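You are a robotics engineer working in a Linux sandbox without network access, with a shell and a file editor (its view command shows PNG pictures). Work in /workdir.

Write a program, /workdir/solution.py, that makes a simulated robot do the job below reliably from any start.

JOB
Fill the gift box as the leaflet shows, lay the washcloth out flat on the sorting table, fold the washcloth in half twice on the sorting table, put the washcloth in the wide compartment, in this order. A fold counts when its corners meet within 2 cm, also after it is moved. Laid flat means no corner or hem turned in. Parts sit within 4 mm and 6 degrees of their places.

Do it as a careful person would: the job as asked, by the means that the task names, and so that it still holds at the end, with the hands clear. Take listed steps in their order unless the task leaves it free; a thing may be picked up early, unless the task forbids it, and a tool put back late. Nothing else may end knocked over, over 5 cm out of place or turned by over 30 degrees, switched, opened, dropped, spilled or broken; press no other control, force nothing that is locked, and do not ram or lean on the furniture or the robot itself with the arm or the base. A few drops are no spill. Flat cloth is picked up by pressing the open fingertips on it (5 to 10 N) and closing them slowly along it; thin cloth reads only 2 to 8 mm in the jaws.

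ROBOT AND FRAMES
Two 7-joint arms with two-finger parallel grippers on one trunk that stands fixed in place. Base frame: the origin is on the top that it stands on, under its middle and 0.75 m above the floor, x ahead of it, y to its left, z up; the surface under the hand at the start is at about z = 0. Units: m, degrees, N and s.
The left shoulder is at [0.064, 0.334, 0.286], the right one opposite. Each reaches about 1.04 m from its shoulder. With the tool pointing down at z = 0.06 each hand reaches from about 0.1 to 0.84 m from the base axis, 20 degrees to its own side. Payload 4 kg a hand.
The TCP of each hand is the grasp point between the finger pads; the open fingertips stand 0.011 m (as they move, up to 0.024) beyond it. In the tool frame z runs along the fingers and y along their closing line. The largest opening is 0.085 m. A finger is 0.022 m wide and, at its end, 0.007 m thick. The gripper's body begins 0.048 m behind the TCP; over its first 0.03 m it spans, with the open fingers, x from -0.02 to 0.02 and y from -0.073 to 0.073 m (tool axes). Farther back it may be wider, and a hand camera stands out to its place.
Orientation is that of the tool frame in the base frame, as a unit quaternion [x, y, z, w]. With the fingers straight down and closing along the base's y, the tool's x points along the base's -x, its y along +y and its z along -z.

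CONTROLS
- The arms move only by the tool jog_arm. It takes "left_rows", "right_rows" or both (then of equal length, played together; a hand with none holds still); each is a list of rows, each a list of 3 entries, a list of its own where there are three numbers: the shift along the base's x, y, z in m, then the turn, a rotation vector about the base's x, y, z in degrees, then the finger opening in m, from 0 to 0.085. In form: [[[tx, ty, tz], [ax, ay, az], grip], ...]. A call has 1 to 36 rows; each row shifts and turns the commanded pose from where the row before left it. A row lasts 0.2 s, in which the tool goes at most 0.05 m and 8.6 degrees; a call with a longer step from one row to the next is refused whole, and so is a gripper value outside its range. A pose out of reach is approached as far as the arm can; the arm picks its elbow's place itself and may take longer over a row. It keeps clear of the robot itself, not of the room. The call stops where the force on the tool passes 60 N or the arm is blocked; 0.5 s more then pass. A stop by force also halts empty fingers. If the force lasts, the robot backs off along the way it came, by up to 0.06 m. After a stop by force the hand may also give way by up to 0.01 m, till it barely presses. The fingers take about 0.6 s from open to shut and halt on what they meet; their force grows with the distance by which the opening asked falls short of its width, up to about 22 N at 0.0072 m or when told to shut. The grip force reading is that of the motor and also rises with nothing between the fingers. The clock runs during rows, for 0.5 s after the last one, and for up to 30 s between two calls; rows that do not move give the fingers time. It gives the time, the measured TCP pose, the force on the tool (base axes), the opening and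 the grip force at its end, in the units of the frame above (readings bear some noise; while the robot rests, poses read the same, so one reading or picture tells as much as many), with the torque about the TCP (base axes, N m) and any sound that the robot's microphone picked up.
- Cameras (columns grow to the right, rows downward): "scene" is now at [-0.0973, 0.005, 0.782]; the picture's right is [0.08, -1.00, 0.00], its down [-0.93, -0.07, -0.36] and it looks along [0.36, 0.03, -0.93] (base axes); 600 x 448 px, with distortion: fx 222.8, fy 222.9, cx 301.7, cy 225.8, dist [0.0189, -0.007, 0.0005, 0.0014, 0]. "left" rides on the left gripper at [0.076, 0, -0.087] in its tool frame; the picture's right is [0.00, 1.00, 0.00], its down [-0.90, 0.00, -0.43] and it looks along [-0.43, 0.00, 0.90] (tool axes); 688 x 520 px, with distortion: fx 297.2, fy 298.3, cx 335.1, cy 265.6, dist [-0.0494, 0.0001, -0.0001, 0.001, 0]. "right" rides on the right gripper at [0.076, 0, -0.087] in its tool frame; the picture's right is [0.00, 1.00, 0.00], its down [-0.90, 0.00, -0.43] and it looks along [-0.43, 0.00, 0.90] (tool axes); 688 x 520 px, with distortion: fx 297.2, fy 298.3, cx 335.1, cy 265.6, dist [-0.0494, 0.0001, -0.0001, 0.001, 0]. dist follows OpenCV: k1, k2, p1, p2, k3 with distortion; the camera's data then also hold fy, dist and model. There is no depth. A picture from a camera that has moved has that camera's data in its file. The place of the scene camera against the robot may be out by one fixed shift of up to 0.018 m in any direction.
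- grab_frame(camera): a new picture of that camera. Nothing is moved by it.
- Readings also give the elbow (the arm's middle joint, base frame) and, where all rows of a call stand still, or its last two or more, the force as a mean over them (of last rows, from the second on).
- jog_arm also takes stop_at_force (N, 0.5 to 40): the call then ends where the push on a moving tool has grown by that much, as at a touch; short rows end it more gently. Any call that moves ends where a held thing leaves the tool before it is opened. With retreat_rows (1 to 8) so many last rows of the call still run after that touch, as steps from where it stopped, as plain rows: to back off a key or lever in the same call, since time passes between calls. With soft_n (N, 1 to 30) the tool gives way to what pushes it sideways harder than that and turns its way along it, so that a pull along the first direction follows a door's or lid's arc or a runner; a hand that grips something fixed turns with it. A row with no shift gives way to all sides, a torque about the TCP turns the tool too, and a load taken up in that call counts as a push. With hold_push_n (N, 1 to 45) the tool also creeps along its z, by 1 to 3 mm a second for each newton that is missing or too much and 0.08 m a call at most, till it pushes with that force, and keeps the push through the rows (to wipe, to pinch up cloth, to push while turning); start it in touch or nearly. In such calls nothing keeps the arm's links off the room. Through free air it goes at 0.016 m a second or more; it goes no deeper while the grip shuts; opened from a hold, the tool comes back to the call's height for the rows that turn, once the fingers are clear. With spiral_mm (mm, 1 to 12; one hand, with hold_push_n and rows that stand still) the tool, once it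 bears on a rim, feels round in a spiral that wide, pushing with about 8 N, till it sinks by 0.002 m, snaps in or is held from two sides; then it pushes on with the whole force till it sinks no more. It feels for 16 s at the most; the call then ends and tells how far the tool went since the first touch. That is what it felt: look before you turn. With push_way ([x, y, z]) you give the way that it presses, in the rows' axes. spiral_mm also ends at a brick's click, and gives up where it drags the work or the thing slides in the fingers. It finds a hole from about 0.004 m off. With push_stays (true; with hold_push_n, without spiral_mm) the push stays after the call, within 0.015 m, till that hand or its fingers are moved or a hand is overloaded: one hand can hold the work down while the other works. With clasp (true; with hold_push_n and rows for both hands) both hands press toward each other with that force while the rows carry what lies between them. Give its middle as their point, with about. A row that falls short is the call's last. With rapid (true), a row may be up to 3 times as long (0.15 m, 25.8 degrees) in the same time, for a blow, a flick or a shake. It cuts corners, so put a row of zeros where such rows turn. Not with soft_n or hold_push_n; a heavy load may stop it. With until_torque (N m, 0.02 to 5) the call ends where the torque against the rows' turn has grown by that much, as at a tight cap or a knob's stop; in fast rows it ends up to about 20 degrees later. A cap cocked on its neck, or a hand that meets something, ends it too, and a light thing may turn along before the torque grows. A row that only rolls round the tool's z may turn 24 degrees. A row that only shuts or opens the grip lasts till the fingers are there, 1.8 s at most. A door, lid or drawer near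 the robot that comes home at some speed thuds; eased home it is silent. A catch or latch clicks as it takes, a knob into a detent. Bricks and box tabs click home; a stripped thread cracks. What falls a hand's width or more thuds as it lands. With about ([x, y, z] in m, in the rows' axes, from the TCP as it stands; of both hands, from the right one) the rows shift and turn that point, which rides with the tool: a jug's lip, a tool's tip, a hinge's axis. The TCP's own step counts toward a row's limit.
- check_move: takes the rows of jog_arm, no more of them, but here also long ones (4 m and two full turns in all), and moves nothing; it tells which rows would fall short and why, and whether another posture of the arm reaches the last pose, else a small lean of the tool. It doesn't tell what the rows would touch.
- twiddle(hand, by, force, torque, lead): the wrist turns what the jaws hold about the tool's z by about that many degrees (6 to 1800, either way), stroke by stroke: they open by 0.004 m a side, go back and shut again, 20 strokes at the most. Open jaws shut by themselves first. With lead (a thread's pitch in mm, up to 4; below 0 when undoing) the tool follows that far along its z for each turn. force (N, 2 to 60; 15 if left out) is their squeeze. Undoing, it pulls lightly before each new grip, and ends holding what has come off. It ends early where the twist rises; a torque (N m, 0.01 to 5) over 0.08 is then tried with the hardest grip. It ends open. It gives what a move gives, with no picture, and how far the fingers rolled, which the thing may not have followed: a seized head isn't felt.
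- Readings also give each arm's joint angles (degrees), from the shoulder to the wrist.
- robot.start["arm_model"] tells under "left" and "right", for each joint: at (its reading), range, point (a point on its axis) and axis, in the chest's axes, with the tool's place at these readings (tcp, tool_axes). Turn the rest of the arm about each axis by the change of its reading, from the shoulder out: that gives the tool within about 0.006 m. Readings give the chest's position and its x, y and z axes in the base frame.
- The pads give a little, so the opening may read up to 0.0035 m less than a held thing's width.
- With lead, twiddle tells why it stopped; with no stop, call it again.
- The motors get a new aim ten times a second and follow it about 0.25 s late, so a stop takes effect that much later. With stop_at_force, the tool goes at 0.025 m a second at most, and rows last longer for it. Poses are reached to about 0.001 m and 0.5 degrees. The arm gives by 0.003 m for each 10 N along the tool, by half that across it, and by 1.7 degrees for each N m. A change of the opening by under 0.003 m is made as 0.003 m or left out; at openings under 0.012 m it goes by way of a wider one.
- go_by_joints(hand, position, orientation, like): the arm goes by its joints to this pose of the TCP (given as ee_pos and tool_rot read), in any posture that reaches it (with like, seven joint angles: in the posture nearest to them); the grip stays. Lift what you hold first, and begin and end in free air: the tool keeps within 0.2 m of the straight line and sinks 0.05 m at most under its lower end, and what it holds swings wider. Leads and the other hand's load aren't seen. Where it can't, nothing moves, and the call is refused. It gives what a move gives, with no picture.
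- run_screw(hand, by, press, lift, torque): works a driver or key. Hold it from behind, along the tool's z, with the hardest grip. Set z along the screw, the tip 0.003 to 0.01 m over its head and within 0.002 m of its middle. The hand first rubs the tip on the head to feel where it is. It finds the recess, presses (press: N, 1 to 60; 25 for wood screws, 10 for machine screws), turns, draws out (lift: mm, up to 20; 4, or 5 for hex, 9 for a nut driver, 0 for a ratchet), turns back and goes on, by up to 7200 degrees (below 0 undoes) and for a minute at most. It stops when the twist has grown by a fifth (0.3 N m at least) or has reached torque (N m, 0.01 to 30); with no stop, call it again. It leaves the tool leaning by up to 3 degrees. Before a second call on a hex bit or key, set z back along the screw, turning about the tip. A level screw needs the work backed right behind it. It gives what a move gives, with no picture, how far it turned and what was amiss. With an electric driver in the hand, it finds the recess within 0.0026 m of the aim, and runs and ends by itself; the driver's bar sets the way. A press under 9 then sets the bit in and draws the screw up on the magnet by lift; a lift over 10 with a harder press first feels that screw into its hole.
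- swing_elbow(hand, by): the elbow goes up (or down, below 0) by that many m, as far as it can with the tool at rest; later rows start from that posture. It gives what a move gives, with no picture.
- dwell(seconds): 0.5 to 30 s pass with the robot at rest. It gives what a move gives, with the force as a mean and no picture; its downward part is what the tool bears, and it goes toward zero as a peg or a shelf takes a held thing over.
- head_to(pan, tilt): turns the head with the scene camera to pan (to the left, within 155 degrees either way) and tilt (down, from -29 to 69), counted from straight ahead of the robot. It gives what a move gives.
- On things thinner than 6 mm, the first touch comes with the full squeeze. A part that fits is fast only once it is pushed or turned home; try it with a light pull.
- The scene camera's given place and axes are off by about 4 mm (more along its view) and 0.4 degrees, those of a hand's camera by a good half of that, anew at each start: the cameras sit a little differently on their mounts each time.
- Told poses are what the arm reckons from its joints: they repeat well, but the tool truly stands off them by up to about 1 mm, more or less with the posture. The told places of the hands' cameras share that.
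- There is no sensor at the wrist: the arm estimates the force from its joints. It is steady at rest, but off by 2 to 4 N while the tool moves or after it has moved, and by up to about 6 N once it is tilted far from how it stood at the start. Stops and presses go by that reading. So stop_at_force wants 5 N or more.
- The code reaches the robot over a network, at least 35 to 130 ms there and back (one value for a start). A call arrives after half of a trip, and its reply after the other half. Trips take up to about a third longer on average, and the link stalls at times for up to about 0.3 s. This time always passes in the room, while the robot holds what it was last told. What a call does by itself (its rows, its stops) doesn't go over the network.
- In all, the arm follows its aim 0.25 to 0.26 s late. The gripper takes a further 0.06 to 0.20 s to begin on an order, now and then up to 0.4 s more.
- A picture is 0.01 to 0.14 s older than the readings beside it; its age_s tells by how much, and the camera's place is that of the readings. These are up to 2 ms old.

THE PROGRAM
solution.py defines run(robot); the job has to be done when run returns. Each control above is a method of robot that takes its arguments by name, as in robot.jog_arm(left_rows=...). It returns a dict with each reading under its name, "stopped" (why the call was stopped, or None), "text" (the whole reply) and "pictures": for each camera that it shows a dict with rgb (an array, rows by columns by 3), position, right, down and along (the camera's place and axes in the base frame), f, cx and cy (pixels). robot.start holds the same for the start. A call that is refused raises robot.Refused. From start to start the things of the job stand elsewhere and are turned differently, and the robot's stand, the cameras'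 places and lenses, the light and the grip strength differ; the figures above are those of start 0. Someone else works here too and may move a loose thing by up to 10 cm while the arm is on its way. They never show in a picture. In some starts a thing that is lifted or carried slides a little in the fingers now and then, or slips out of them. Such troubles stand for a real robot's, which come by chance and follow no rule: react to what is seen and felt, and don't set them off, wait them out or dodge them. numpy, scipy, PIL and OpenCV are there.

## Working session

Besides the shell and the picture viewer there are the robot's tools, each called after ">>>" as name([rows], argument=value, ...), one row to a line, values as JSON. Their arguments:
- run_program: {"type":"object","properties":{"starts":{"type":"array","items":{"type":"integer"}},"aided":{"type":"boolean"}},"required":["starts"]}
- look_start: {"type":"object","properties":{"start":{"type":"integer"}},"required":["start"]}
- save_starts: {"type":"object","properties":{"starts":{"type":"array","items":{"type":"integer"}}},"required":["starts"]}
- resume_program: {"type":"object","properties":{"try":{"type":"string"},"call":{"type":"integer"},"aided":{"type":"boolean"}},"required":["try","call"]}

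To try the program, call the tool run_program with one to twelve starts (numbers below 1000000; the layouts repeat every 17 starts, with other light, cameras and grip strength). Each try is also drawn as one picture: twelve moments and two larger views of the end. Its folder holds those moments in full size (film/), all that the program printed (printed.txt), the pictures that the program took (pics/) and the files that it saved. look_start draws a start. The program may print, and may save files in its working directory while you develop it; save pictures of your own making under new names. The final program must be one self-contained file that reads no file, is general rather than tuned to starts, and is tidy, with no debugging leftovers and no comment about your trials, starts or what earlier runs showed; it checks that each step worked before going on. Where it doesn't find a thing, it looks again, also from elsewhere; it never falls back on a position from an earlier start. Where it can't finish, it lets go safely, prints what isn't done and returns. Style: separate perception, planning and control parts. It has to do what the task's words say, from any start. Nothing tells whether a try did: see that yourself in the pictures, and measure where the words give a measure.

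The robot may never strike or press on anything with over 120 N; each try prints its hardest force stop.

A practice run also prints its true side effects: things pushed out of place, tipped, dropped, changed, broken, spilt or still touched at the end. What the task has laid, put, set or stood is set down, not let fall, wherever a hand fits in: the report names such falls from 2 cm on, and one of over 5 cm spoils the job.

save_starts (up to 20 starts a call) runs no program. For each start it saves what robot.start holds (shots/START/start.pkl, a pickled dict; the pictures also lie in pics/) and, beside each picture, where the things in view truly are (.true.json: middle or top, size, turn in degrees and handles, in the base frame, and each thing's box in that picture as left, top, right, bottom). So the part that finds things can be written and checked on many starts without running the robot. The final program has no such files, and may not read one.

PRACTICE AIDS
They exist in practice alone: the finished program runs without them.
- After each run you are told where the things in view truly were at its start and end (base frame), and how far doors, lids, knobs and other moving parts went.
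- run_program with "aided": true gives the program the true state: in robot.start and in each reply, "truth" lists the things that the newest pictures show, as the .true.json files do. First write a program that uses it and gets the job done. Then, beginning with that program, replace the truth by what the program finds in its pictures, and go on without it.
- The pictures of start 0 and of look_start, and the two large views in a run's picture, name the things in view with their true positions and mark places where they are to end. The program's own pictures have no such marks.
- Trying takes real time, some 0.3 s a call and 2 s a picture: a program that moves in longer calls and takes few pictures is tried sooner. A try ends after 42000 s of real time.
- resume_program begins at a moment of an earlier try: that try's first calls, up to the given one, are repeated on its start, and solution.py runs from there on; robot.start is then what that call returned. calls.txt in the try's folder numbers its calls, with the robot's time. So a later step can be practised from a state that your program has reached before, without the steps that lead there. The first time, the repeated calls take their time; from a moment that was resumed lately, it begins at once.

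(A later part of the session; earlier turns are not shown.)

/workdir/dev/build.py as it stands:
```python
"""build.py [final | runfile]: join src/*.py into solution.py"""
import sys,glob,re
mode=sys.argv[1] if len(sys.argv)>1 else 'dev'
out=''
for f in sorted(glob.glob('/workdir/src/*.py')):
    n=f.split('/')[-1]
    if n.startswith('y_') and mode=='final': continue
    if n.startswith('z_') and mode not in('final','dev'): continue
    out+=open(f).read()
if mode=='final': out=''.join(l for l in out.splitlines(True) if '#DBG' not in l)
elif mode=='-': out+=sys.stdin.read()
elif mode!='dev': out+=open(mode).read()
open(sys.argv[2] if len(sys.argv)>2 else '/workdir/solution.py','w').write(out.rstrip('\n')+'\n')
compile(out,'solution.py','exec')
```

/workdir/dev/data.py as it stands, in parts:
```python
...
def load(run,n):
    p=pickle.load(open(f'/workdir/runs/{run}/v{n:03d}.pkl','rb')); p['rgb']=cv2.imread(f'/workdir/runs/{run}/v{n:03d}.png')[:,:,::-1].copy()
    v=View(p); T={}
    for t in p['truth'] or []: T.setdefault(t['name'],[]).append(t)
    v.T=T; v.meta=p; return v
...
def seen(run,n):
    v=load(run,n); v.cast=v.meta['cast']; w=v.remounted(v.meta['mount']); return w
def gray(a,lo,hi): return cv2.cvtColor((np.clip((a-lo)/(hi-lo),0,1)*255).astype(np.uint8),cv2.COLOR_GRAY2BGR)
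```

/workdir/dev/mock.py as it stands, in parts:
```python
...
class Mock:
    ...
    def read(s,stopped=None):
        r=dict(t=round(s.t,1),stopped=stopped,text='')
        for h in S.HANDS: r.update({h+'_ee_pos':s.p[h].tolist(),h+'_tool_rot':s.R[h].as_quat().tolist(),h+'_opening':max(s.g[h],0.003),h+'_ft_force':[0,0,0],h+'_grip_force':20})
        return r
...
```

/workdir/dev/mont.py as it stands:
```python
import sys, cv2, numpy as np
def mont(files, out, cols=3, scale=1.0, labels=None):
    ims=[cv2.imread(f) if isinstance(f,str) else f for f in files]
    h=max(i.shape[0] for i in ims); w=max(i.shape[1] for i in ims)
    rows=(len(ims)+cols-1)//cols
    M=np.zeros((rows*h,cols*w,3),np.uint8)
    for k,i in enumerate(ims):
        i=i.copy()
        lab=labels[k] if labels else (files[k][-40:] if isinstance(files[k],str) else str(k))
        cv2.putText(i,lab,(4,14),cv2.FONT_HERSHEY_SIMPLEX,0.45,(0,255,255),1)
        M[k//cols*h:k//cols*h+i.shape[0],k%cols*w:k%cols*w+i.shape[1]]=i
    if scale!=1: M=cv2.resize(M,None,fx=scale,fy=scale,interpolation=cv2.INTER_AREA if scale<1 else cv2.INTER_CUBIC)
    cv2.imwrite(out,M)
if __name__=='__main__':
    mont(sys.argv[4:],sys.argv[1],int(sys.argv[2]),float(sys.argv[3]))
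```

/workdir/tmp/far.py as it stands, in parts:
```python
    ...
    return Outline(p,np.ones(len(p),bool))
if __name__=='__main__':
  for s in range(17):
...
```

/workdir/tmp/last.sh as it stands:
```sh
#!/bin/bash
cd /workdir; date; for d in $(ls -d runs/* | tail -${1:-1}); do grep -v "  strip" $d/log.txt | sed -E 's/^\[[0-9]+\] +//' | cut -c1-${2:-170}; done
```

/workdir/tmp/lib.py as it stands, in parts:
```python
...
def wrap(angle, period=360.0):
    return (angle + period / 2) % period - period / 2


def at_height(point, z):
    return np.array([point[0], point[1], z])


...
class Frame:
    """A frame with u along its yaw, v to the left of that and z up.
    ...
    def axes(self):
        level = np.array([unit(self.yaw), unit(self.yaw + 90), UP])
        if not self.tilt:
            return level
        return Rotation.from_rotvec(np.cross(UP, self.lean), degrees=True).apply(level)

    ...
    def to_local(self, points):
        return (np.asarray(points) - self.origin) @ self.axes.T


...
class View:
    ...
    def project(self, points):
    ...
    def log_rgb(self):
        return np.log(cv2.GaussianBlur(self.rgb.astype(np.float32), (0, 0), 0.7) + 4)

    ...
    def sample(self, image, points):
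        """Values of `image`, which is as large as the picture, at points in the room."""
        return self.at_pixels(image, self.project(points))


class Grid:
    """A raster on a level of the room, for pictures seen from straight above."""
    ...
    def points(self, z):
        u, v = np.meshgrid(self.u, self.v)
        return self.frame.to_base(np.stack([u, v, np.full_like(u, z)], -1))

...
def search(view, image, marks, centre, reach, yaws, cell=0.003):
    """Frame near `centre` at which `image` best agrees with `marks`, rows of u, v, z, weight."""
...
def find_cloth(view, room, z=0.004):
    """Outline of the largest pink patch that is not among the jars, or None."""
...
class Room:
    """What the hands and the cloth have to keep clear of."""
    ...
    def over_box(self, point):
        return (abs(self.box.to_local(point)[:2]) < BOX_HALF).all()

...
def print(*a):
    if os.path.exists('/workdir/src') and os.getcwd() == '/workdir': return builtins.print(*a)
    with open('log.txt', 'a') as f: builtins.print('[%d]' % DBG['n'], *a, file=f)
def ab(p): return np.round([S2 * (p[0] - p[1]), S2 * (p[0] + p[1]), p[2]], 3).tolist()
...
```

>>> resume_program(try="118_start174", call=305, aided=true)

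```text
start 174: the program ran to its end; ended at 569 s after 11 calls; force stops 0; side effects: none; picture: runs/121_start174/film.png
truly, at the start (base frame, m): long strip middle [0.495, -0.481, 0.028], turned -45.0 degrees; short strip middle [0.424, -0.551, 0.028], turned -45.0 degrees; short strip middle [0.46, -0.516, 0.028], turned -45.0 degrees; pink jar middle [0.383, -0.597, 0.04], turned -7.0 degrees; yellow jar middle [0.382, -0.704, 0.04], turned -57.0 degrees; green jar middle [0.33, -0.544, 0.04], turned -32.0 degrees; purple jar middle [0.255, -0.609, 0.04], turned -39.0 degrees; orange jar middle [0.436, -0.65, 0.04], turned 18.0 degrees; blue jar middle [0.329, -0.651, 0.04], turned -82.0 degrees; washcloth middle [0.009, -0.158, 0.021], its own corners [[0.045, -0.189, 0.003], [-0.006, -0.085, 0.007], [-0.056, -0.184, 0.033], [0.035, -0.26, 0.003]], 28% lying open; sorting table top [0.292, -0.189, 0.0], turned -45.0 degrees; wide compartment top [0.295, -0.381, 0.01], turned -45.0 degrees; gift leaflet middle [0.394, -0.052, 0.133], turned -59.0 degrees; gift board middle [0.336, -0.498, 0.01], turned -45.0 degrees; gift box middle [0.257, -0.419, 0.031], turned -45.0 degrees
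truly, at the end (base frame, m): long strip middle [0.196, -0.48, 0.03], turned -45.0 degrees; short strip middle [0.177, -0.459, 0.03], turned 45.0 degrees; short strip middle [0.217, -0.5, 0.03], turned -135.0 degrees; pink jar middle [0.176, -0.42, 0.043], turned -8.0 degrees; yellow jar middle [0.217, -0.461, 0.043], turned -58.0 degrees; green jar middle [0.256, -0.501, 0.043], turned -48.0 degrees; purple jar middle [0.138, -0.458, 0.043], turned -39.0 degrees; orange jar middle [0.177, -0.498, 0.043], turned 17.0 degrees; blue jar middle [0.219, -0.54, 0.043], turned -83.0 degrees; washcloth middle [0.294, -0.353, 0.023], its own corners [[0.313, -0.278, 0.019], [0.294, -0.266, 0.018], [0.288, -0.272, 0.029], [0.297, -0.268, 0.014]], 25% lying open; sorting table top [0.292, -0.189, 0.0], turned -45.0 degrees; wide compartment top [0.297, -0.381, 0.01], turned -45.0 degrees; gift box middle [0.259, -0.418, 0.031], turned -45.0 degrees; gift board middle [0.336, -0.498, 0.01], turned -45.0 degrees; gift leaflet middle [0.415, -0.036, 0.133], turned -57.0 degrees
truly, parts that move: right drawer of the table slides from 0 (shut) to 310 (open) mm: 0 at the start, 0 to 0 on the way, 0 at the end
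```

```bash
cd /workdir; tmp/last.sh 2 | grep -v "box (" | cut -c1-200
```

```text
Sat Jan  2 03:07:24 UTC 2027
('118_start175', [{'side': 'E', 'd': 0.128}, {'side': 'S', 'd': 0.128}, {'side': 'E', 'd': 0.118}, {'side': 'S', 'd': 0.118}])
= xy 0.025 top 0.041 [[0,0,13],[-1,0,18],[-17,0,22],[-18,-17,29]] [-0.064, 0.137] u -0.092 0.059 v -0.003 0.140
{'side': 'E', 'd': 0.128}
room 0.0017 True
F [ 0.  -0.4  0. ]
= xy 0.025 top 0.043 [[0,0,13],[-2,0,18],[-17,0,22],[-18,-17,28]] [-0.064, 0.137] u -0.092 0.056 v -0.003 0.139
{'side': 'S', 'd': 0.128}
room 0.0017 True
F [-0.7 -0.3  1.5]
= xy 0.025 top 0.042 [[0,0,13],[-2,0,18],[-17,0,22],[-19,-16,26]] [-0.064, 0.137] u -0.092 0.057 v 0.002 0.140
{'side': 'E', 'd': 0.118}
room 0.0017 True
F [-0.1 -0.4 -0.2]
= xy 0.025 top 0.043 [[0,0,13],[-2,0,18],[-18,0,22],[-19,-16,26]] [-0.064, 0.137] u -0.094 0.053 v 0.000 0.140
{'side': 'S', 'd': 0.118}
room 0.0017 True
F [ 0.1 -0.8  2. ]
= xy 0.023 top 0.043 [[0,0,13],[-2,0,18],[-18,0,22],[-18,-14,25]] [-0.064, 0.136] u -0.092 0.056 v 0.006 0.144
('118_start174', [{'side': 'E', 'd': 0.128}, {'side': 'S', 'd': 0.128}, {'side': 'E', 'd': 0.118}, {'side': 'S', 'd': 0.118}])
= xy 0.026 top 0.049 [[0,0,14],[18,4,19],[-4,-1,18],[-4,-10,29]] [-0.079, 0.133] u -0.094 0.051 v 0.001 0.146
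{'side': 'E', 'd': 0.128}
room 0.0017 False
F [ 0.6 -0.9  0.5]
= xy 0.026 top 0.052 [[0,0,14],[18,4,19],[-4,-1,18],[-4,-10,29]] [-0.08, 0.133] u -0.094 0.050 v 0.001 0.146
{'side': 'S', 'd': 0.128}
room 0.0017 False
jog right t 569.4 [0.454, -0.125, 0.069] goal [0.453, -0.128, 0.034] yaw 45/45 F [ 0.9 -1.2  1. ] op 0.0502 the right arm fell short
['right hand out of reach, approached as far as the arm can: row 4 (row 4: joint 4, 7 at its end (1 is at the shoulder); short by 0.013 m and 0.0 degrees)']
CRASH lution.py", line 2574, in run
    arms.go("right", at(d0, 0.04), at(d0, z), step=0.015)
    ~~~~~~~^^^^^^^^^^^^^^^^^^^^^^^^^^^^^^^^^^^^^^^^^^^^^^
  File "solution.py", line 328, in go
    self.move({hand: list(poses)}, step, **options)
    ~~~~~~~~~^^^^^^^^^^^^^^^^^^^^^^^^^^^^^^^^^^^^^^
  File "solution.py", line 312, in move
    raise Stopped(trouble)
<run_path>.Stopped: the right arm fell short
```

```bash
cd /workdir; cat > tmp/pads.py <<'EOF'
exec(open('/workdir/dev/data.py').read())
import re
out=[]
for d in sorted(glob.glob('runs/*_start*')):
    run=d[5:]
    if int(run[:3])<47: continue
    box=None
    for f in sorted(glob.glob(d+'/v*.pkl')):
        n=int(f[-7:-4]); p=pickle.load(open(f,'rb')); T={t['name']:t for t in p['truth'] or []}
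        if 'gift box' in T: box=Frame(at_height(T['gift box']['centre'],0),T['gift box']['yaw'])
        if 'washcloth' not in T or p['camera']=='scene' or 'mount' not in p or 'cast' not in p: continue
        t=T['washcloth']; C=np.array(t['own_corners']); gap=np.linalg.norm((C[:,None]-C[None])[...,:2],axis=2).max()
        if gap>0.06 or t['top_z']>0.07 or p['position'][2]<0.22 or box is None: continue
        room=Room(); room.box=box; inbox=room.over_box(np.array(t['centre']))
        v=seen(run,n); o=find_cloth(v,room,0.024 if inbox else 0.02)
        if o is None or not o.whole: continue
        out.append(dict(run=run,n=n,inbox=inbox,gap=gap,C=C,pts=o.points,box=box.__dict__,cam=v.position,top=t['top_z'],area=o.area))
pickle.dump(out,open('tmp/pads.pkl','wb'))
print(len(out),sum(o['inbox'] for o in out))
for o in out: print(o['run'],o['n'],int(o['inbox']),'%.0f'%(o['gap']*1e3),end=' | ')
EOF
python3 tmp/pads.py
```

```text
216 119Traceback (most recent call last):
  File "/workdir/tmp/pads.py", line 20, in <module>
    for o in out: print(o['run'],o['n'],int(o['inbox']),'%.0f'%(o['gap']*1e3),end=' | ')
                  ~~~~~^^^^^^^^^^^^^^^^^^^^^^^^^^^^^^^^^^^^^^^^^^^^^^^^^^^^^^^^^^^^^^^^^
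TypeError: print() got an unexpected keyword argument 'end'
```

```bash
cd /workdir; cat > tmp/pads2.py <<'EOF'
exec(open('/workdir/dev/data.py').read())
import builtins; print=builtins.print
D=pickle.load(open('tmp/pads.pkl','rb'))
rows=[]
for o in D:
    if not o['inbox']: continue
    box=Frame(**o['box']); L=box.to_local(o['pts'])[:,:2]*1e3; C=box.to_local(o['C'])*1e3
    if C[:,0].mean()>-30 or C[:,1].mean()<90: continue
    c,s,a=cv2.minAreaRect(L.astype(np.float32)); a2=wrap(a,90); 
    if abs(wrap(a2-a,180))>45: s=s[::-1]
    R=np.array([[math.cos(math.radians(a2)),math.sin(math.radians(a2))],[-math.sin(math.radians(a2)),math.cos(math.radians(a2))]]); M=(L-c)@R.T
    d1=np.ptp(M@[-.707,.707]); d2=np.ptp(M@[.707,.707])
    tucked=C[:,0].min()<-80
    hull=cv2.contourArea(cv2.convexHull(L.astype(np.float32)))
    rows.append((o['run'],o['n'],tucked,o['gap']*1e3,np.ptp(C[:,0]),np.ptp(C[:,1]),s[0],s[1],d1,d2,o['area']*1e4,hull/100,np.round(box.to_local(o['cam'])*1e3)))
for r in sorted(rows,key=lambda r:(r[2],r[3])): print(r[0][:3],r[0][-3:],'%3d'%r[1],int(r[2]),'gap %2.0f (%2.0f,%2.0f) sides %.0f %.0f diag %.0f %.0f area %.0f %.0f'%r[3:12])
EOF
python3 tmp/pads2.py
```

```text
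113 163 140 0 gap 12 (11, 9) sides 142 145 diag 182 193 area 193 198
096 140 129 0 gap 13 ( 7,12) sides 141 143 diag 182 191 area 186 193
118 165  77 0 gap 13 (11,11) sides 138 145 diag 184 194 area 187 192
113 158 138 0 gap 14 (10,14) sides 145 142 diag 176 198 area 185 192
096 136  79 0 gap 15 ( 8,15) sides 138 145 diag 183 190 area 187 192
113 154  94 0 gap 15 (10,13) sides 140 139 diag 176 189 area 178 185
096 138 101 0 gap 15 ( 8,15) sides 137 143 diag 185 187 area 184 190
091 130   3 0 gap 15 (12, 9) sides 136 143 diag 185 188 area 184 188
113 153  96 0 gap 15 ( 7,14) sides 138 142 diag 182 190 area 184 190
113 157  94 0 gap 16 ( 5,16) sides 138 143 diag 182 192 area 184 191
118 168 107 0 gap 16 (16,13) sides 144 143 diag 183 191 area 192 196
118 169  74 0 gap 17 (16, 9) sides 136 144 diag 181 191 area 183 188
113 152  83 0 gap 17 (16,12) sides 140 143 diag 177 190 area 183 188
118 171  99 0 gap 17 (11,14) sides 139 144 diag 185 187 area 188 193
118 172  76 0 gap 17 (14,13) sides 145 146 diag 181 198 area 190 197
096 148 109 0 gap 18 (12,18) sides 137 147 diag 183 194 area 188 194
092 127   3 0 gap 18 (12,14) sides 149 117 diag 162 180 area 156 163
096 150 108 0 gap 18 (16,18) sides 140 147 diag 184 193 area 191 196
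118 167  97 0 gap 20 (10,17) sides 139 147 diag 188 188 area 190 195
086 127   3 0 gap 20 (20, 7) sides 145 140 diag 177 193 area 185 191
113 161  82 0 gap 20 (18,11) sides 138 144 diag 183 194 area 184 189
118 173  90 0 gap 21 (17,13) sides 140 144 diag 178 196 area 185 190
096 139 102 0 gap 21 (16,21) sides 142 136 diag 177 191 area 180 185
118 166  76 0 gap 22 (20,12) sides 140 143 diag 186 190 area 187 194
096 143  85 0 gap 22 (18,14) sides 139 148 diag 184 197 area 190 196
096 141  79 0 gap 22 ( 4,22) sides 141 138 diag 173 191 area 177 182
102 141   1 0 gap 22 ( 4,22) sides 141 139 diag 174 190 area 176 182
104 141   1 0 gap 22 ( 4,22) sides 141 138 diag 174 190 area 176 182
105 151  14 0 gap 24 (21,15) sides 125 145 diag 177 158 area 150 162
105 151  15 0 gap 24 (21,15) sides 145 137 diag 181 177 area 176 179
096 151  80 0 gap 25 (16,19) sides 145 142 diag 169 187 area 182 189
101 151   1 0 gap 25 (16,19) sides 145 142 diag 169 187 area 182 189
103 151   1 0 gap 25 (16,19) sides 145 142 diag 170 187 area 182 189
113 159  80 0 gap 26 (18,19) sides 141 144 diag 187 190 area 192 196
089 127   3 0 gap 27 (23,18) sides 148 143 diag 179 197 area 192 198
105 151  13 0 gap 27 (22,16) sides 122 144 diag 173 154 area 143 155
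118 174  75 0 gap 30 (23,20) sides 142 146 diag 176 189 area 187 194
118 175 106 0 gap 32 (26,20) sides 153 145 diag 184 191 area 197 203
118 167  98 1 gap 11 ( 2,11) sides 138 147 diag 180 187 area 186 192
118 171 100 1 gap 12 ( 3,12) sides 138 144 diag 181 184 area 185 191
113 162  84 1 gap 13 (11,10) sides 151 143 diag 189 192 area 194 202
118 165  78 1 gap 13 ( 4,13) sides 140 147 diag 182 194 area 187 192
113 159  85 1 gap 13 ( 8,10) sides 138 146 diag 179 189 area 181 188
113 153 101 1 gap 13 ( 4,13) sides 137 146 diag 185 186 area 185 190
113 158 143 1 gap 14 ( 4,13) sides 145 141 diag 178 195 area 184 192
113 152  88 1 gap 14 (10,10) sides 141 142 diag 176 189 area 181 187
113 157  99 1 gap 15 ( 1,15) sides 138 140 diag 179 187 area 179 184
118 168 108 1 gap 15 (14,11) sides 143 142 diag 182 188 area 187 192
118 169  75 1 gap 15 ( 9,12) sides 137 145 diag 181 192 area 182 189
118 173  91 1 gap 16 ( 8,13) sides 142 140 diag 181 193 area 182 187
089 127   4 1 gap 16 ( 9,16) sides 141 148 diag 189 190 area 191 197
102 141   3 1 gap 16 ( 0,16) sides 138 140 diag 173 186 area 172 180
096 136  80 1 gap 16 ( 2,16) sides 139 149 diag 186 184 area 187 194
096 143  86 1 gap 16 (10,16) sides 140 148 diag 191 181 area 188 193
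118 172  77 1 gap 16 (10,13) sides 145 145 diag 184 195 area 188 196
096 150 109 1 gap 16 ( 8,16) sides 137 146 diag 187 181 area 182 189
113 161  87 1 gap 16 (14, 8) sides 140 144 diag 183 190 area 184 192
113 160 108 1 gap 17 ( 6,16) sides 142 145 diag 184 195 area 189 194
096 138 102 1 gap 17 ( 4,17) sides 137 148 diag 185 180 area 183 189
104 141   2 1 gap 18 ( 6,17) sides 138 138 diag 177 185 area 177 183
104 141   4 1 gap 18 ( 8,16) sides 137 135 diag 176 180 area 173 179
104 141   3 1 gap 18 ( 5,18) sides 138 136 diag 176 182 area 173 181
096 148 110 1 gap 18 ( 6,18) sides 137 149 diag 189 189 area 190 195
096 141  80 1 gap 21 ( 1,21) sides 138 138 diag 179 182 area 175 181
101 151   3 1 gap 21 (14,16) sides 146 140 diag 178 183 area 180 188
101 151   2 1 gap 22 (15,16) sides 147 141 diag 181 183 area 185 192
101 151   4 1 gap 22 (14,17) sides 144 140 diag 172 183 area 178 185
120 175   9 1 gap 22 (18,14) sides 149 136 diag 178 186 area 180 186
103 151   4 1 gap 22 (18,13) sides 146 141 diag 183 184 area 183 191
096 139 103 1 gap 23 ( 2,23) sides 137 143 diag 180 180 area 178 184
103 151   3 1 gap 23 (17,16) sides 145 142 diag 181 184 area 185 192
103 151   2 1 gap 23 (18,15) sides 145 143 diag 181 184 area 187 194
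118 175 107 1 gap 24 (18,17) sides 150 142 diag 182 184 area 191 196
120 175   1 1 gap 24 (18,17) sides 149 142 diag 183 184 area 191 196
120 175   3 1 gap 24 (18,16) sides 147 142 diag 182 184 area 190 194
120 175   5 1 gap 24 (18,16) sides 149 138 diag 180 185 area 187 192
120 175   7 1 gap 24 (18,16) sides 147 139 diag 180 184 area 183 190
096 151  81 1 gap 24 (11,22) sides 146 145 diag 183 181 area 186 196
118 174  76 1 gap 26 (22,13) sides 140 149 diag 175 186 area 184 190
121 174   1 1 gap 26 (22,13) sides 145 145 diag 175 187 area 184 191
121 174   3 1 gap 26 (22,13) sides 144 146 diag 176 187 area 185 191
```

```bash
cd /workdir; ls runs/101_start151/v*.png runs/102_start141/v*.png; python3 dev/mont.py tmp/m.jpg 3 1.0 runs/101_start151/v00[567].png runs/102_start141/v00[567].png; ls runs/119_start176/pics | tail -6
```

```text
runs/101_start151/v001.png
runs/101_start151/v002.png
runs/101_start151/v003.png
runs/101_start151/v004.png
runs/102_start141/v001.png
runs/102_start141/v002.png
runs/102_start141/v003.png
runs/102_start141/v004.png
369_right.json
369_right.png
378_right.json
378_right.png
386_right.json
386_right.png[ WARN:0@0.007] global loadsave.cpp:275 findDecoder imread_('runs/101_start151/v00[567].png'): can't open/read file: check file path/integrity
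[ WARN:0@0.007] global loadsave.cpp:275 findDecoder imread_('runs/102_start141/v00[567].png'): can't open/read file: check file path/integrity
Traceback (most recent call last):
  File "/workdir/dev/mont.py", line 15, in <module>
    mont(sys.argv[4:],sys.argv[1],int(sys.argv[2]),float(sys.argv[3]))
    ~~~~^^^^^^^^^^^^^^^^^^^^^^^^^^^^^^^^^^^^^^^^^^^^^^^^^^^^^^^^^^^^^^
  File "/workdir/dev/mont.py", line 4, in mont
    h=max(i.shape[0] for i in ims); w=max(i.shape[1] for i in ims)
  File "/workdir/dev/mont.py", line 4, in <genexpr>
    h=max(i.shape[0] for i in ims); w=max(i.shape[1] for i in ims)
          ^^^^^^^
AttributeError: 'NoneType' object has no attribute 'shape'
```

View /workdir/tmp/m.jpg

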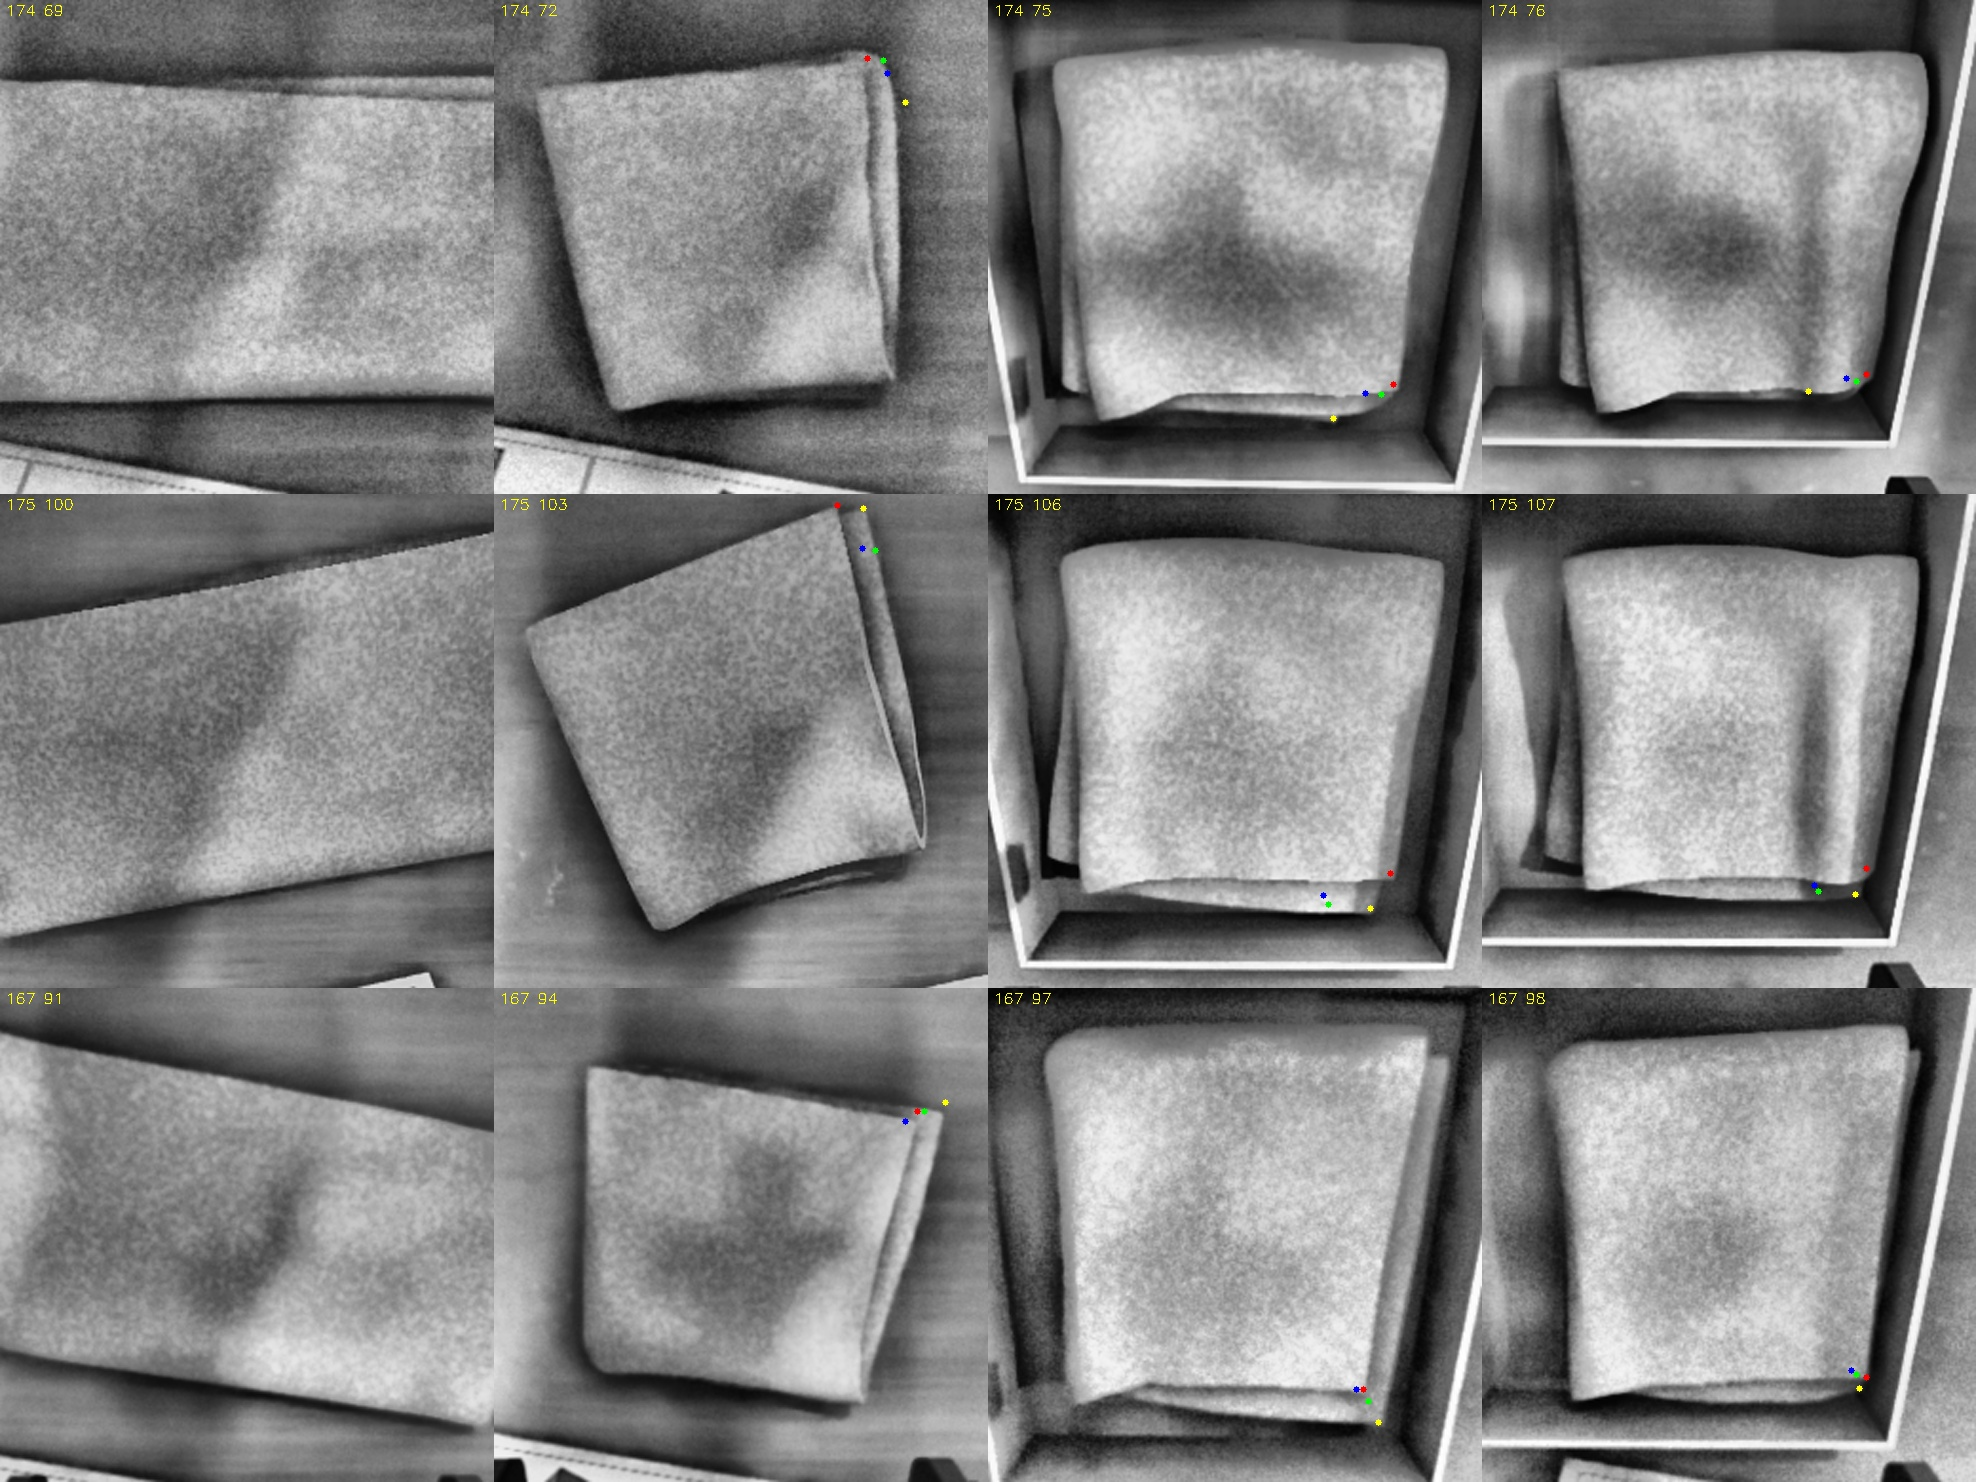

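```bash
cd /workdir; cat > tmp/crop2.py <<'EOF'
import sys
exec(open('/workdir/dev/data.py').read())
def crop(run,n,size=0.05,px=330):
    v=seen(run,n); C=np.array(v.T['washcloth'][0]['own_corners']); m=C.mean(0); c=v.project(m).astype(int)
    half=int(size*297/((m-v.position)@v.axes[2])); scale=px/2/half
    im=cv2.copyMakeBorder(v.rgb[:,:,::-1],200,200,200,200,0)[c[1]+200-half:c[1]+200+half,c[0]+200-half:c[0]+200+half]
    if not im.size or im.shape[:2]!=(2*half,2*half): return np.zeros((px,px,3),np.uint8)
    im=cv2.convertScaleAbs(im,alpha=230/np.percentile(im[...,2],97))
    im=cv2.resize(im,(px,px),interpolation=cv2.INTER_CUBIC)
    for k,col in zip(np.argsort(C[:,2]),((255,0,0),(0,255,0),(0,255,255),(0,0,255))):
        cv2.circle(im,tuple(((v.project(C[k])-c+half+.5)*scale).astype(int).tolist()),2,col,-1)
    cv2.putText(im,'%s %d %s'%(run[-3:],n,np.round(np.array(ab(v.position-m))*100).astype(int)),(5,15),0,0.45,(0,255,255),1); return im
if __name__=='__main__':
    ims=[crop(a.split(':')[0],int(n)) for a in sys.argv[2:] for n in a.split(':')[1].split(',')]; k=int(sys.argv[1])
    ims+=[ims[0]*0]*(-len(ims)%k)
    cv2.imwrite('/workdir/tmp/m.jpg',np.vstack([np.hstack(ims[i:i+k]) for i in range(0,len(ims),k)]))
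EOF
python3 tmp/crop2.py 5 113_start152:83,84,85,86,87 113_start160:103,104,105,106,107 113_start159:80,81,82,83,84
```

```text
(no output)
```

View /workdir/tmp/m.jpg

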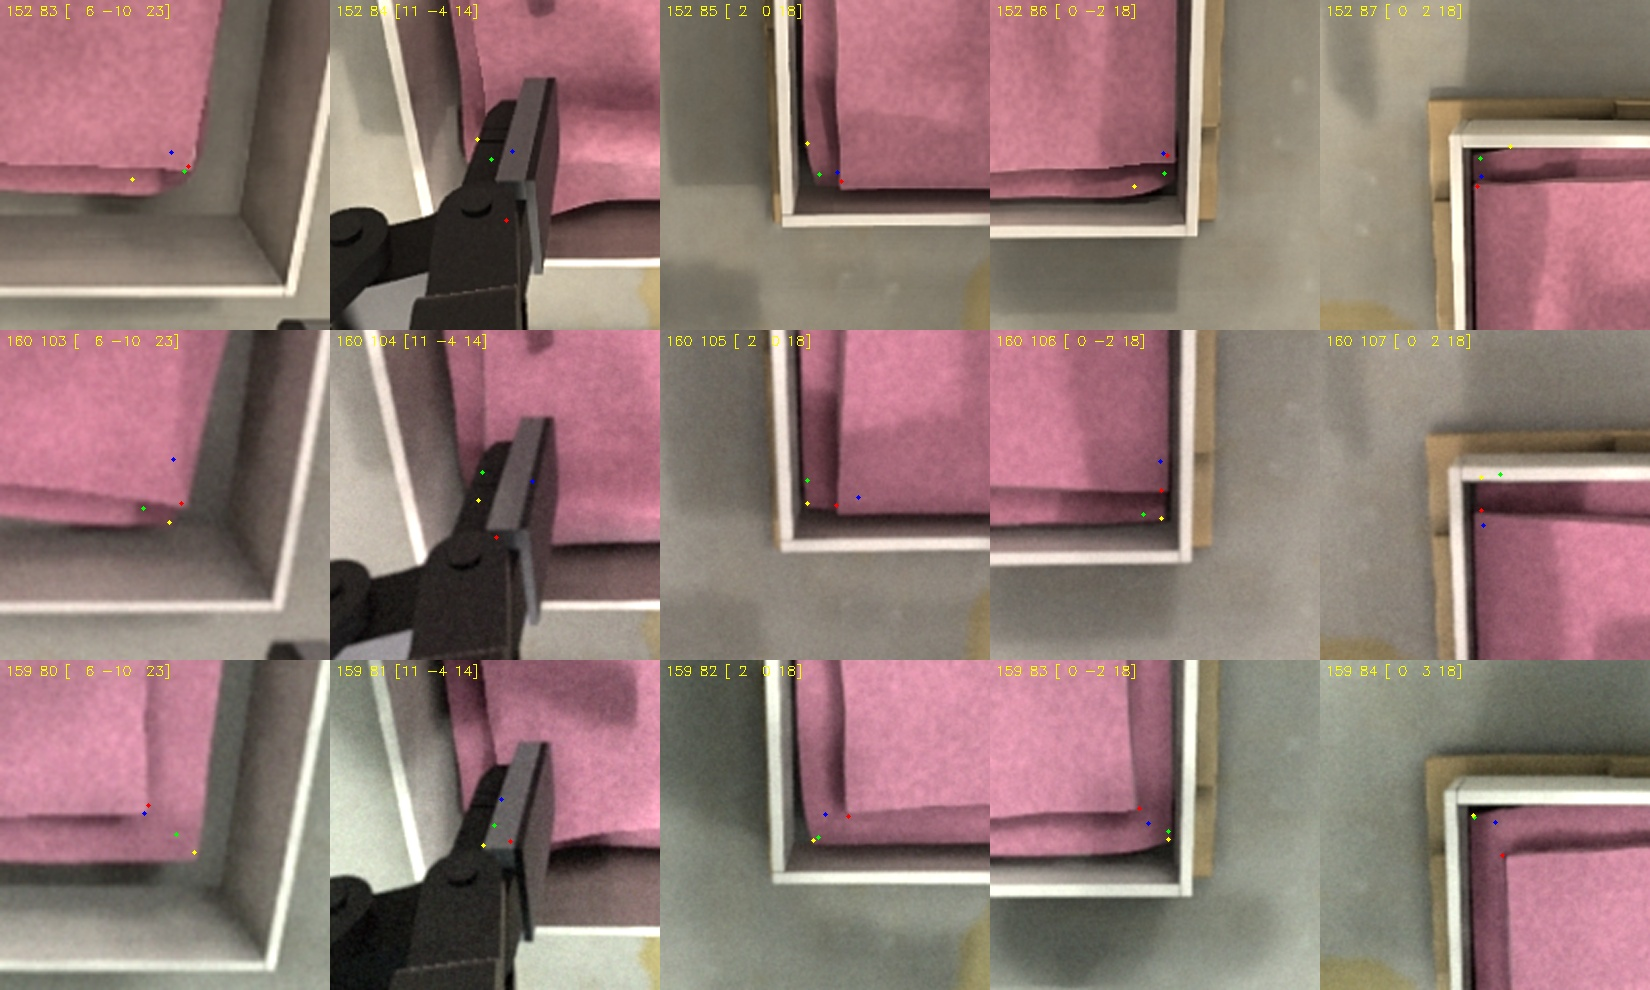

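```bash
cd /workdir; cat > tmp/pads3.py <<'EOF'
exec(open('/workdir/dev/data.py').read())
import builtins; print=builtins.print
D=pickle.load(open('tmp/pads.pkl','rb'))
ORD={}
def order(o):
    C=o['C']; key=o['run'][-3:]
    return C
rows=[]; done=set()
import re
for o in D:
    if not o['inbox']: continue
    box=Frame(**o['box']); L=box.to_local(o['pts'])[:,:2]*1e3; C=box.to_local(o['C'])*1e3
    if C[:,0].mean()>-30 or C[:,1].mean()<90 or o['run'][:3] not in ('096','113','118'): continue
    line=[l for l in open('runs/%s/log.txt'%o['run']) if l.startswith('[%d] '%o['n']) and 'INBOX' in l]
    b,t=int(C[:,2].argmin()),int(C[:,2].argmax())
    G=np.array(eval(re.search(r'\[\[.*?\]\]',line[0]).group(0))) if line and '[[0, 0,' in line[0] else None
    cands=[[(s+d*k)%4 for k in range(4)] for s in range(4) for d in (1,-1)]
    if G is not None: k=min(cands,key=lambda k: abs(C[k,:2]-C[k[0],:2]-G[:,:2]).sum()+abs(C[k,2]-G[:,2]).sum())
    else: k=max(cands,key=lambda k: C[k,2]@[-1.5,-.5,.5,1.5])
    C=C[k]; tucked=C[:,0].min()<-80
    u0,v1=C[:,0].min(),C[:,1].max()
    S=np.median(L[(L[:,1]<40)&(L[:,0]>u0+15)&(L[:,0]<u0+45),1])
    E=np.median(L[(L[:,0]>0)&(L[:,1]>v1-50)&(L[:,1]<v1-20),0])
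    rows.append((o['run'][-3:],o['n'],tucked,o['gap']*1e3,(C[0,1]+C[3,1])/2-S,C[3,1]-C[0,1],E-max(C[0,0]+C[1,0],C[2,0]+C[3,0])/2,E,C[:,0],C[:,1],o['top']*1e3,C[3,2]))
for r in sorted(rows,key=lambda r:(r[2],r[0])): print(r[0],'%3d'%r[1],int(r[2]),'gap %2.0f meanlen %.1f b3-b0 %3.0f | meanwidth %.1f E %.1f'%r[3:8],r[8].round(),r[9].round(),'top %.0f z3 %.0f'%r[10:])
for t in (0,1):
    X=np.array([(r[4],r[6]) for r in rows if r[2]==t]); print(t,X.mean(0),X.std(0))
EOF
python3 tmp/pads3.py
```

```text
136  79 0 gap 15 meanlen 132.4 b3-b0 -11 | meanwidth 121.8 E 60.3 [-61. -62. -69. -68.] [124. 124. 128. 113.] top 46 z3 36
138 101 0 gap 15 meanlen 132.0 b3-b0  -8 | meanwidth 126.0 E 67.3 [-59. -59. -64. -57.] [127. 134. 131. 119.] top 47 z3 37
139 102 0 gap 21 meanlen 127.1 b3-b0 -21 | meanwidth 128.9 E 69.5 [-68. -52. -57. -62.] [129. 115. 124. 108.] top 50 z3 32
140 129 0 gap 13 meanlen 128.8 b3-b0  -7 | meanwidth 123.7 E 70.0 [-54. -54. -57. -61.] [120. 124. 125. 113.] top 50 z3 33
141  79 0 gap 22 meanlen 128.8 b3-b0 -22 | meanwidth 126.4 E 74.8 [-52. -51. -54. -54.] [126. 113. 120. 104.] top 55 z3 33
143  85 0 gap 22 meanlen 134.2 b3-b0  -3 | meanwidth 127.4 E 70.1 [-67. -49. -57. -57.] [122. 134. 134. 120.] top 47 z3 40
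148 109 0 gap 18 meanlen 128.1 b3-b0 -11 | meanwidth 129.9 E 73.0 [-63. -51. -56. -59.] [117. 116. 124. 106.] top 51 z3 36
150 108 0 gap 18 meanlen 128.5 b3-b0   4 | meanwidth 119.8 E 62.5 [-62. -52. -64. -68.] [116. 130. 134. 120.] top 42 z3 36
151  80 0 gap 25 meanlen 131.1 b3-b0 -18 | meanwidth 119.6 E 71.9 [-48. -47. -62. -64.] [133. 134. 129. 115.] top 49 z3 36
152  83 0 gap 17 meanlen 128.7 b3-b0  -4 | meanwidth 121.7 E 67.7 [-60. -48. -64. -60.] [117. 124. 122. 112.] top 49 z3 37
153  96 0 gap 15 meanlen 132.2 b3-b0 -13 | meanwidth 124.6 E 71.5 [-52. -54. -57. -59.] [129. 130. 128. 116.] top 52 z3 35
154  94 0 gap 15 meanlen 128.3 b3-b0   4 | meanwidth 128.1 E 66.2 [-67. -64. -66. -57.] [112. 103. 110. 117.] top 46 z3 30
157  94 0 gap 16 meanlen 130.0 b3-b0 -14 | meanwidth 128.3 E 75.6 [-54. -52. -54. -57.] [126. 125. 128. 112.] top 41 z3 34
158 138 0 gap 14 meanlen 128.3 b3-b0 -11 | meanwidth 130.9 E 75.7 [-60. -50. -55. -58.] [118. 114. 122. 107.] top 51 z3 36
159  80 0 gap 26 meanlen 125.9 b3-b0 -11 | meanwidth 129.8 E 68.0 [-57. -67. -71. -53.] [114. 120. 122. 103.] top 47 z3 35
161  82 0 gap 20 meanlen 132.9 b3-b0  -2 | meanwidth 123.9 E 72.3 [-61. -42. -57. -56.] [123. 132. 128. 121.] top 49 z3 31
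163 140 0 gap 12 meanlen 131.5 b3-b0   3 | meanwidth 125.2 E 66.5 [-60. -57. -68. -57.] [108. 115. 117. 111.] top 47 z3 34
165  77 0 gap 13 meanlen 132.1 b3-b0   4 | meanwidth 130.8 E 73.5 [-63. -52. -57. -58.] [110. 117. 120. 113.] top 49 z3 31
166  76 0 gap 22 meanlen 130.9 b3-b0  -4 | meanwidth 121.0 E 67.3 [-47. -61. -66. -54.] [119. 127. 127. 115.] top 47 z3 33
167  97 0 gap 20 meanlen 129.6 b3-b0  -8 | meanwidth 127.1 E 63.1 [-62. -66. -69. -59.] [115. 117. 123. 106.] top 48 z3 34
168 107 0 gap 16 meanlen 131.5 b3-b0   8 | meanwidth 124.9 E 69.4 [-60. -51. -67. -55.] [107. 120. 118. 115.] top 44 z3 34
169  74 0 gap 17 meanlen 129.9 b3-b0  -1 | meanwidth 122.0 E 63.7 [-66. -51. -67. -59.] [115. 123. 124. 115.] top 48 z3 38
171  99 0 gap 17 meanlen 130.2 b3-b0  -5 | meanwidth 126.5 E 65.0 [-64. -60. -67. -56.] [120. 129. 128. 115.] top 41 z3 35
172  76 0 gap 17 meanlen 129.7 b3-b0   6 | meanwidth 124.5 E 73.6 [-58. -44. -58. -55.] [113. 123. 126. 119.] top 50 z3 37
173  90 0 gap 21 meanlen 129.8 b3-b0   4 | meanwidth 128.9 E 73.4 [-64. -47. -57. -54.] [114. 127. 124. 117.] top 49 z3 35
174  75 0 gap 30 meanlen 127.8 b3-b0 -11 | meanwidth 122.5 E 74.0 [-56. -41. -63. -64.] [120. 129. 120. 109.] top 51 z3 29
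175 106 0 gap 32 meanlen 130.5 b3-b0 -18 | meanwidth 121.8 E 80.4 [-40. -42. -61. -66.] [131. 133. 133. 113.] top 44 z3 28
136  80 1 gap 16 meanlen 130.9 b3-b0 -11 | meanwidth 125.5 E 44.9 [-81. -81. -81. -83.] [123. 124. 128. 112.] top 47 z3 39
138 102 1 gap 17 meanlen 128.9 b3-b0 -11 | meanwidth 124.7 E 44.1 [-81. -81. -83. -78.] [126. 132. 129. 115.] top 49 z3 49
139 103 1 gap 23 meanlen 127.0 b3-b0 -23 | meanwidth 121.1 E 39.4 [-83. -81. -82. -83.] [128. 113. 122. 105.] top 56 z3 51
141  80 1 gap 21 meanlen 127.5 b3-b0 -21 | meanwidth 124.4 E 42.7 [-82. -81. -81. -83.] [126. 114. 122. 105.] top 51 z3 34
143  86 1 gap 16 meanlen 129.9 b3-b0  -4 | meanwidth 119.3 E 41.5 [-83. -73. -81. -77.] [121. 132. 131. 117.] top 55 z3 55
148 110 1 gap 18 meanlen 127.0 b3-b0 -13 | meanwidth 123.7 E 42.7 [-83. -78. -83. -84.] [117. 115. 122. 104.] top 49 z3 43
150 109 1 gap 16 meanlen 126.6 b3-b0   4 | meanwidth 120.1 E 41.6 [-82. -75. -83. -83.] [116. 130. 132. 120.] top 48 z3 38
151  81 1 gap 24 meanlen 128.4 b3-b0 -20 | meanwidth 122.5 E 50.8 [-72. -71. -80. -82.] [132. 134. 129. 112.] top 47 z3 45
152  88 1 gap 14 meanlen 125.3 b3-b0  -1 | meanwidth 120.1 E 42.6 [-82. -73. -82. -83.] [127. 136. 133. 127.] top 48 z3 29
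153 101 1 gap 13 meanlen 127.7 b3-b0 -12 | meanwidth 124.9 E 44.6 [-81. -80. -83. -84.] [136. 136. 136. 124.] top 52 z3 29
157  99 1 gap 15 meanlen 126.2 b3-b0 -13 | meanwidth 125.2 E 43.5 [-82. -81. -82. -83.] [136. 135. 137. 122.] top 40 z3 31
158 143 1 gap 14 meanlen 125.9 b3-b0  -8 | meanwidth 125.6 E 45.7 [-81. -78. -80. -82.] [131. 131. 136. 123.] top 48 z3 43
159  85 1 gap 13 meanlen 127.9 b3-b0  -6 | meanwidth 124.9 E 46.4 [-76. -83. -83. -74.] [130. 132. 134. 124.] top 45 z3 34
160 108 1 gap 17 meanlen 128.1 b3-b0   7 | meanwidth 122.5 E 42.6 [-83. -77. -83. -83.] [121. 136. 136. 128.] top 47 z3 28
161  87 1 gap 16 meanlen 129.5 b3-b0  -1 | meanwidth 119.8 E 44.1 [-83. -69. -83. -83.] [129. 136. 136. 128.] top 47 z3 30
162  84 1 gap 13 meanlen 125.7 b3-b0  -4 | meanwidth 126.4 E 53.9 [-72. -73. -83. -83.] [127. 129. 133. 123.] top 43 z3 43
165  78 1 gap 13 meanlen 127.6 b3-b0   7 | meanwidth 123.7 E 43.1 [-83. -78. -83. -83.] [122. 134. 135. 129.] top 48 z3 28
167  98 1 gap 11 meanlen 128.9 b3-b0  -7 | meanwidth 125.7 E 44.0 [-82. -83. -83. -81.] [127. 127. 131. 120.] top 46 z3 36
168 108 1 gap 15 meanlen 130.2 b3-b0   6 | meanwidth 123.4 E 50.2 [-78. -68. -82. -76.] [127. 137. 134. 133.] top 44 z3 37
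169  75 1 gap 15 meanlen 126.6 b3-b0   1 | meanwidth 120.1 E 42.0 [-83. -74. -83. -81.] [122. 134. 132. 124.] top 47 z3 41
171 100 1 gap 12 meanlen 128.7 b3-b0  -4 | meanwidth 124.6 E 42.6 [-83. -81. -83. -81.] [128. 136. 134. 124.] top 42 z3 39
172  77 1 gap 16 meanlen 127.1 b3-b0  10 | meanwidth 122.2 E 45.1 [-82. -72. -81. -82.] [120. 133. 134. 130.] top 47 z3 31
173  91 1 gap 16 meanlen 128.0 b3-b0   7 | meanwidth 123.5 E 44.7 [-83. -75. -83. -83.] [124. 137. 134. 131.] top 46 z3 33
174  76 1 gap 26 meanlen 127.4 b3-b0  -9 | meanwidth 117.4 E 47.4 [-79. -61. -83. -83.] [133. 137. 132. 124.] top 49 z3 29
175 107 1 gap 24 meanlen 128.7 b3-b0 -16 | meanwidth 121.6 E 56.2 [-65. -66. -82. -83.] [137. 138. 137. 121.] top 41 z3 29
0 [130.  125.4] [1.9 3.3]
1 [127.8 122.9] [1.4 2.4]
```

```bash
cd /workdir; cat > tmp/edge.py <<'EOF'
exec(open('/workdir/dev/data.py').read())
import builtins,re; print=builtins.print
S=[]
for d in sorted(glob.glob('runs/113_*')):
    N=[int(re.match(r'\[(\d+)',l).group(1)) for l in open(d+'/log.txt') if 'INBOX' in l]
    if len(N)>=2: S.append((d[5:],N[-1]))
rows=[]
for run,n in S:
    row=[]
    for k in (n-3,n-2,n-1):
        v=seen(run,k); B=seen(run,n).T['gift box'][0]; box=Frame(at_height(B['centre'],0),B['yaw']); C=box.to_local(np.array(v.T['washcloth'][0]['own_corners']))
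        G=Grid(box,(-0.092,-0.01),(0.09,0.146),0.0003); im=v.sample(v.log_rgb[...,0],G.points(0.03)); m=np.median(im)
        g=gray(im,m-0.7,m+0.25); t=C[C[:,2].argmax()]
        cv2.circle(g,(int((t[0]+0.092)/0.0003),int((t[1]-0.09)/0.0003)),2,(0,0,255),-1); g=g[::-1].copy()
        cv2.putText(g,'%s %d %s'%(run[-3:],k,np.round((box.to_local(v.position)-t)*100).astype(int)),(60,175),0,0.45,(0,0,255),1); row.append(g)
    rows.append(np.hstack(row))
cv2.imwrite('tmp/m.jpg',np.vstack([np.hstack(rows[i:i+2]) for i in range(0,len(rows),2)]))
EOF
python3 tmp/edge.py
```

```text
(no output)
```

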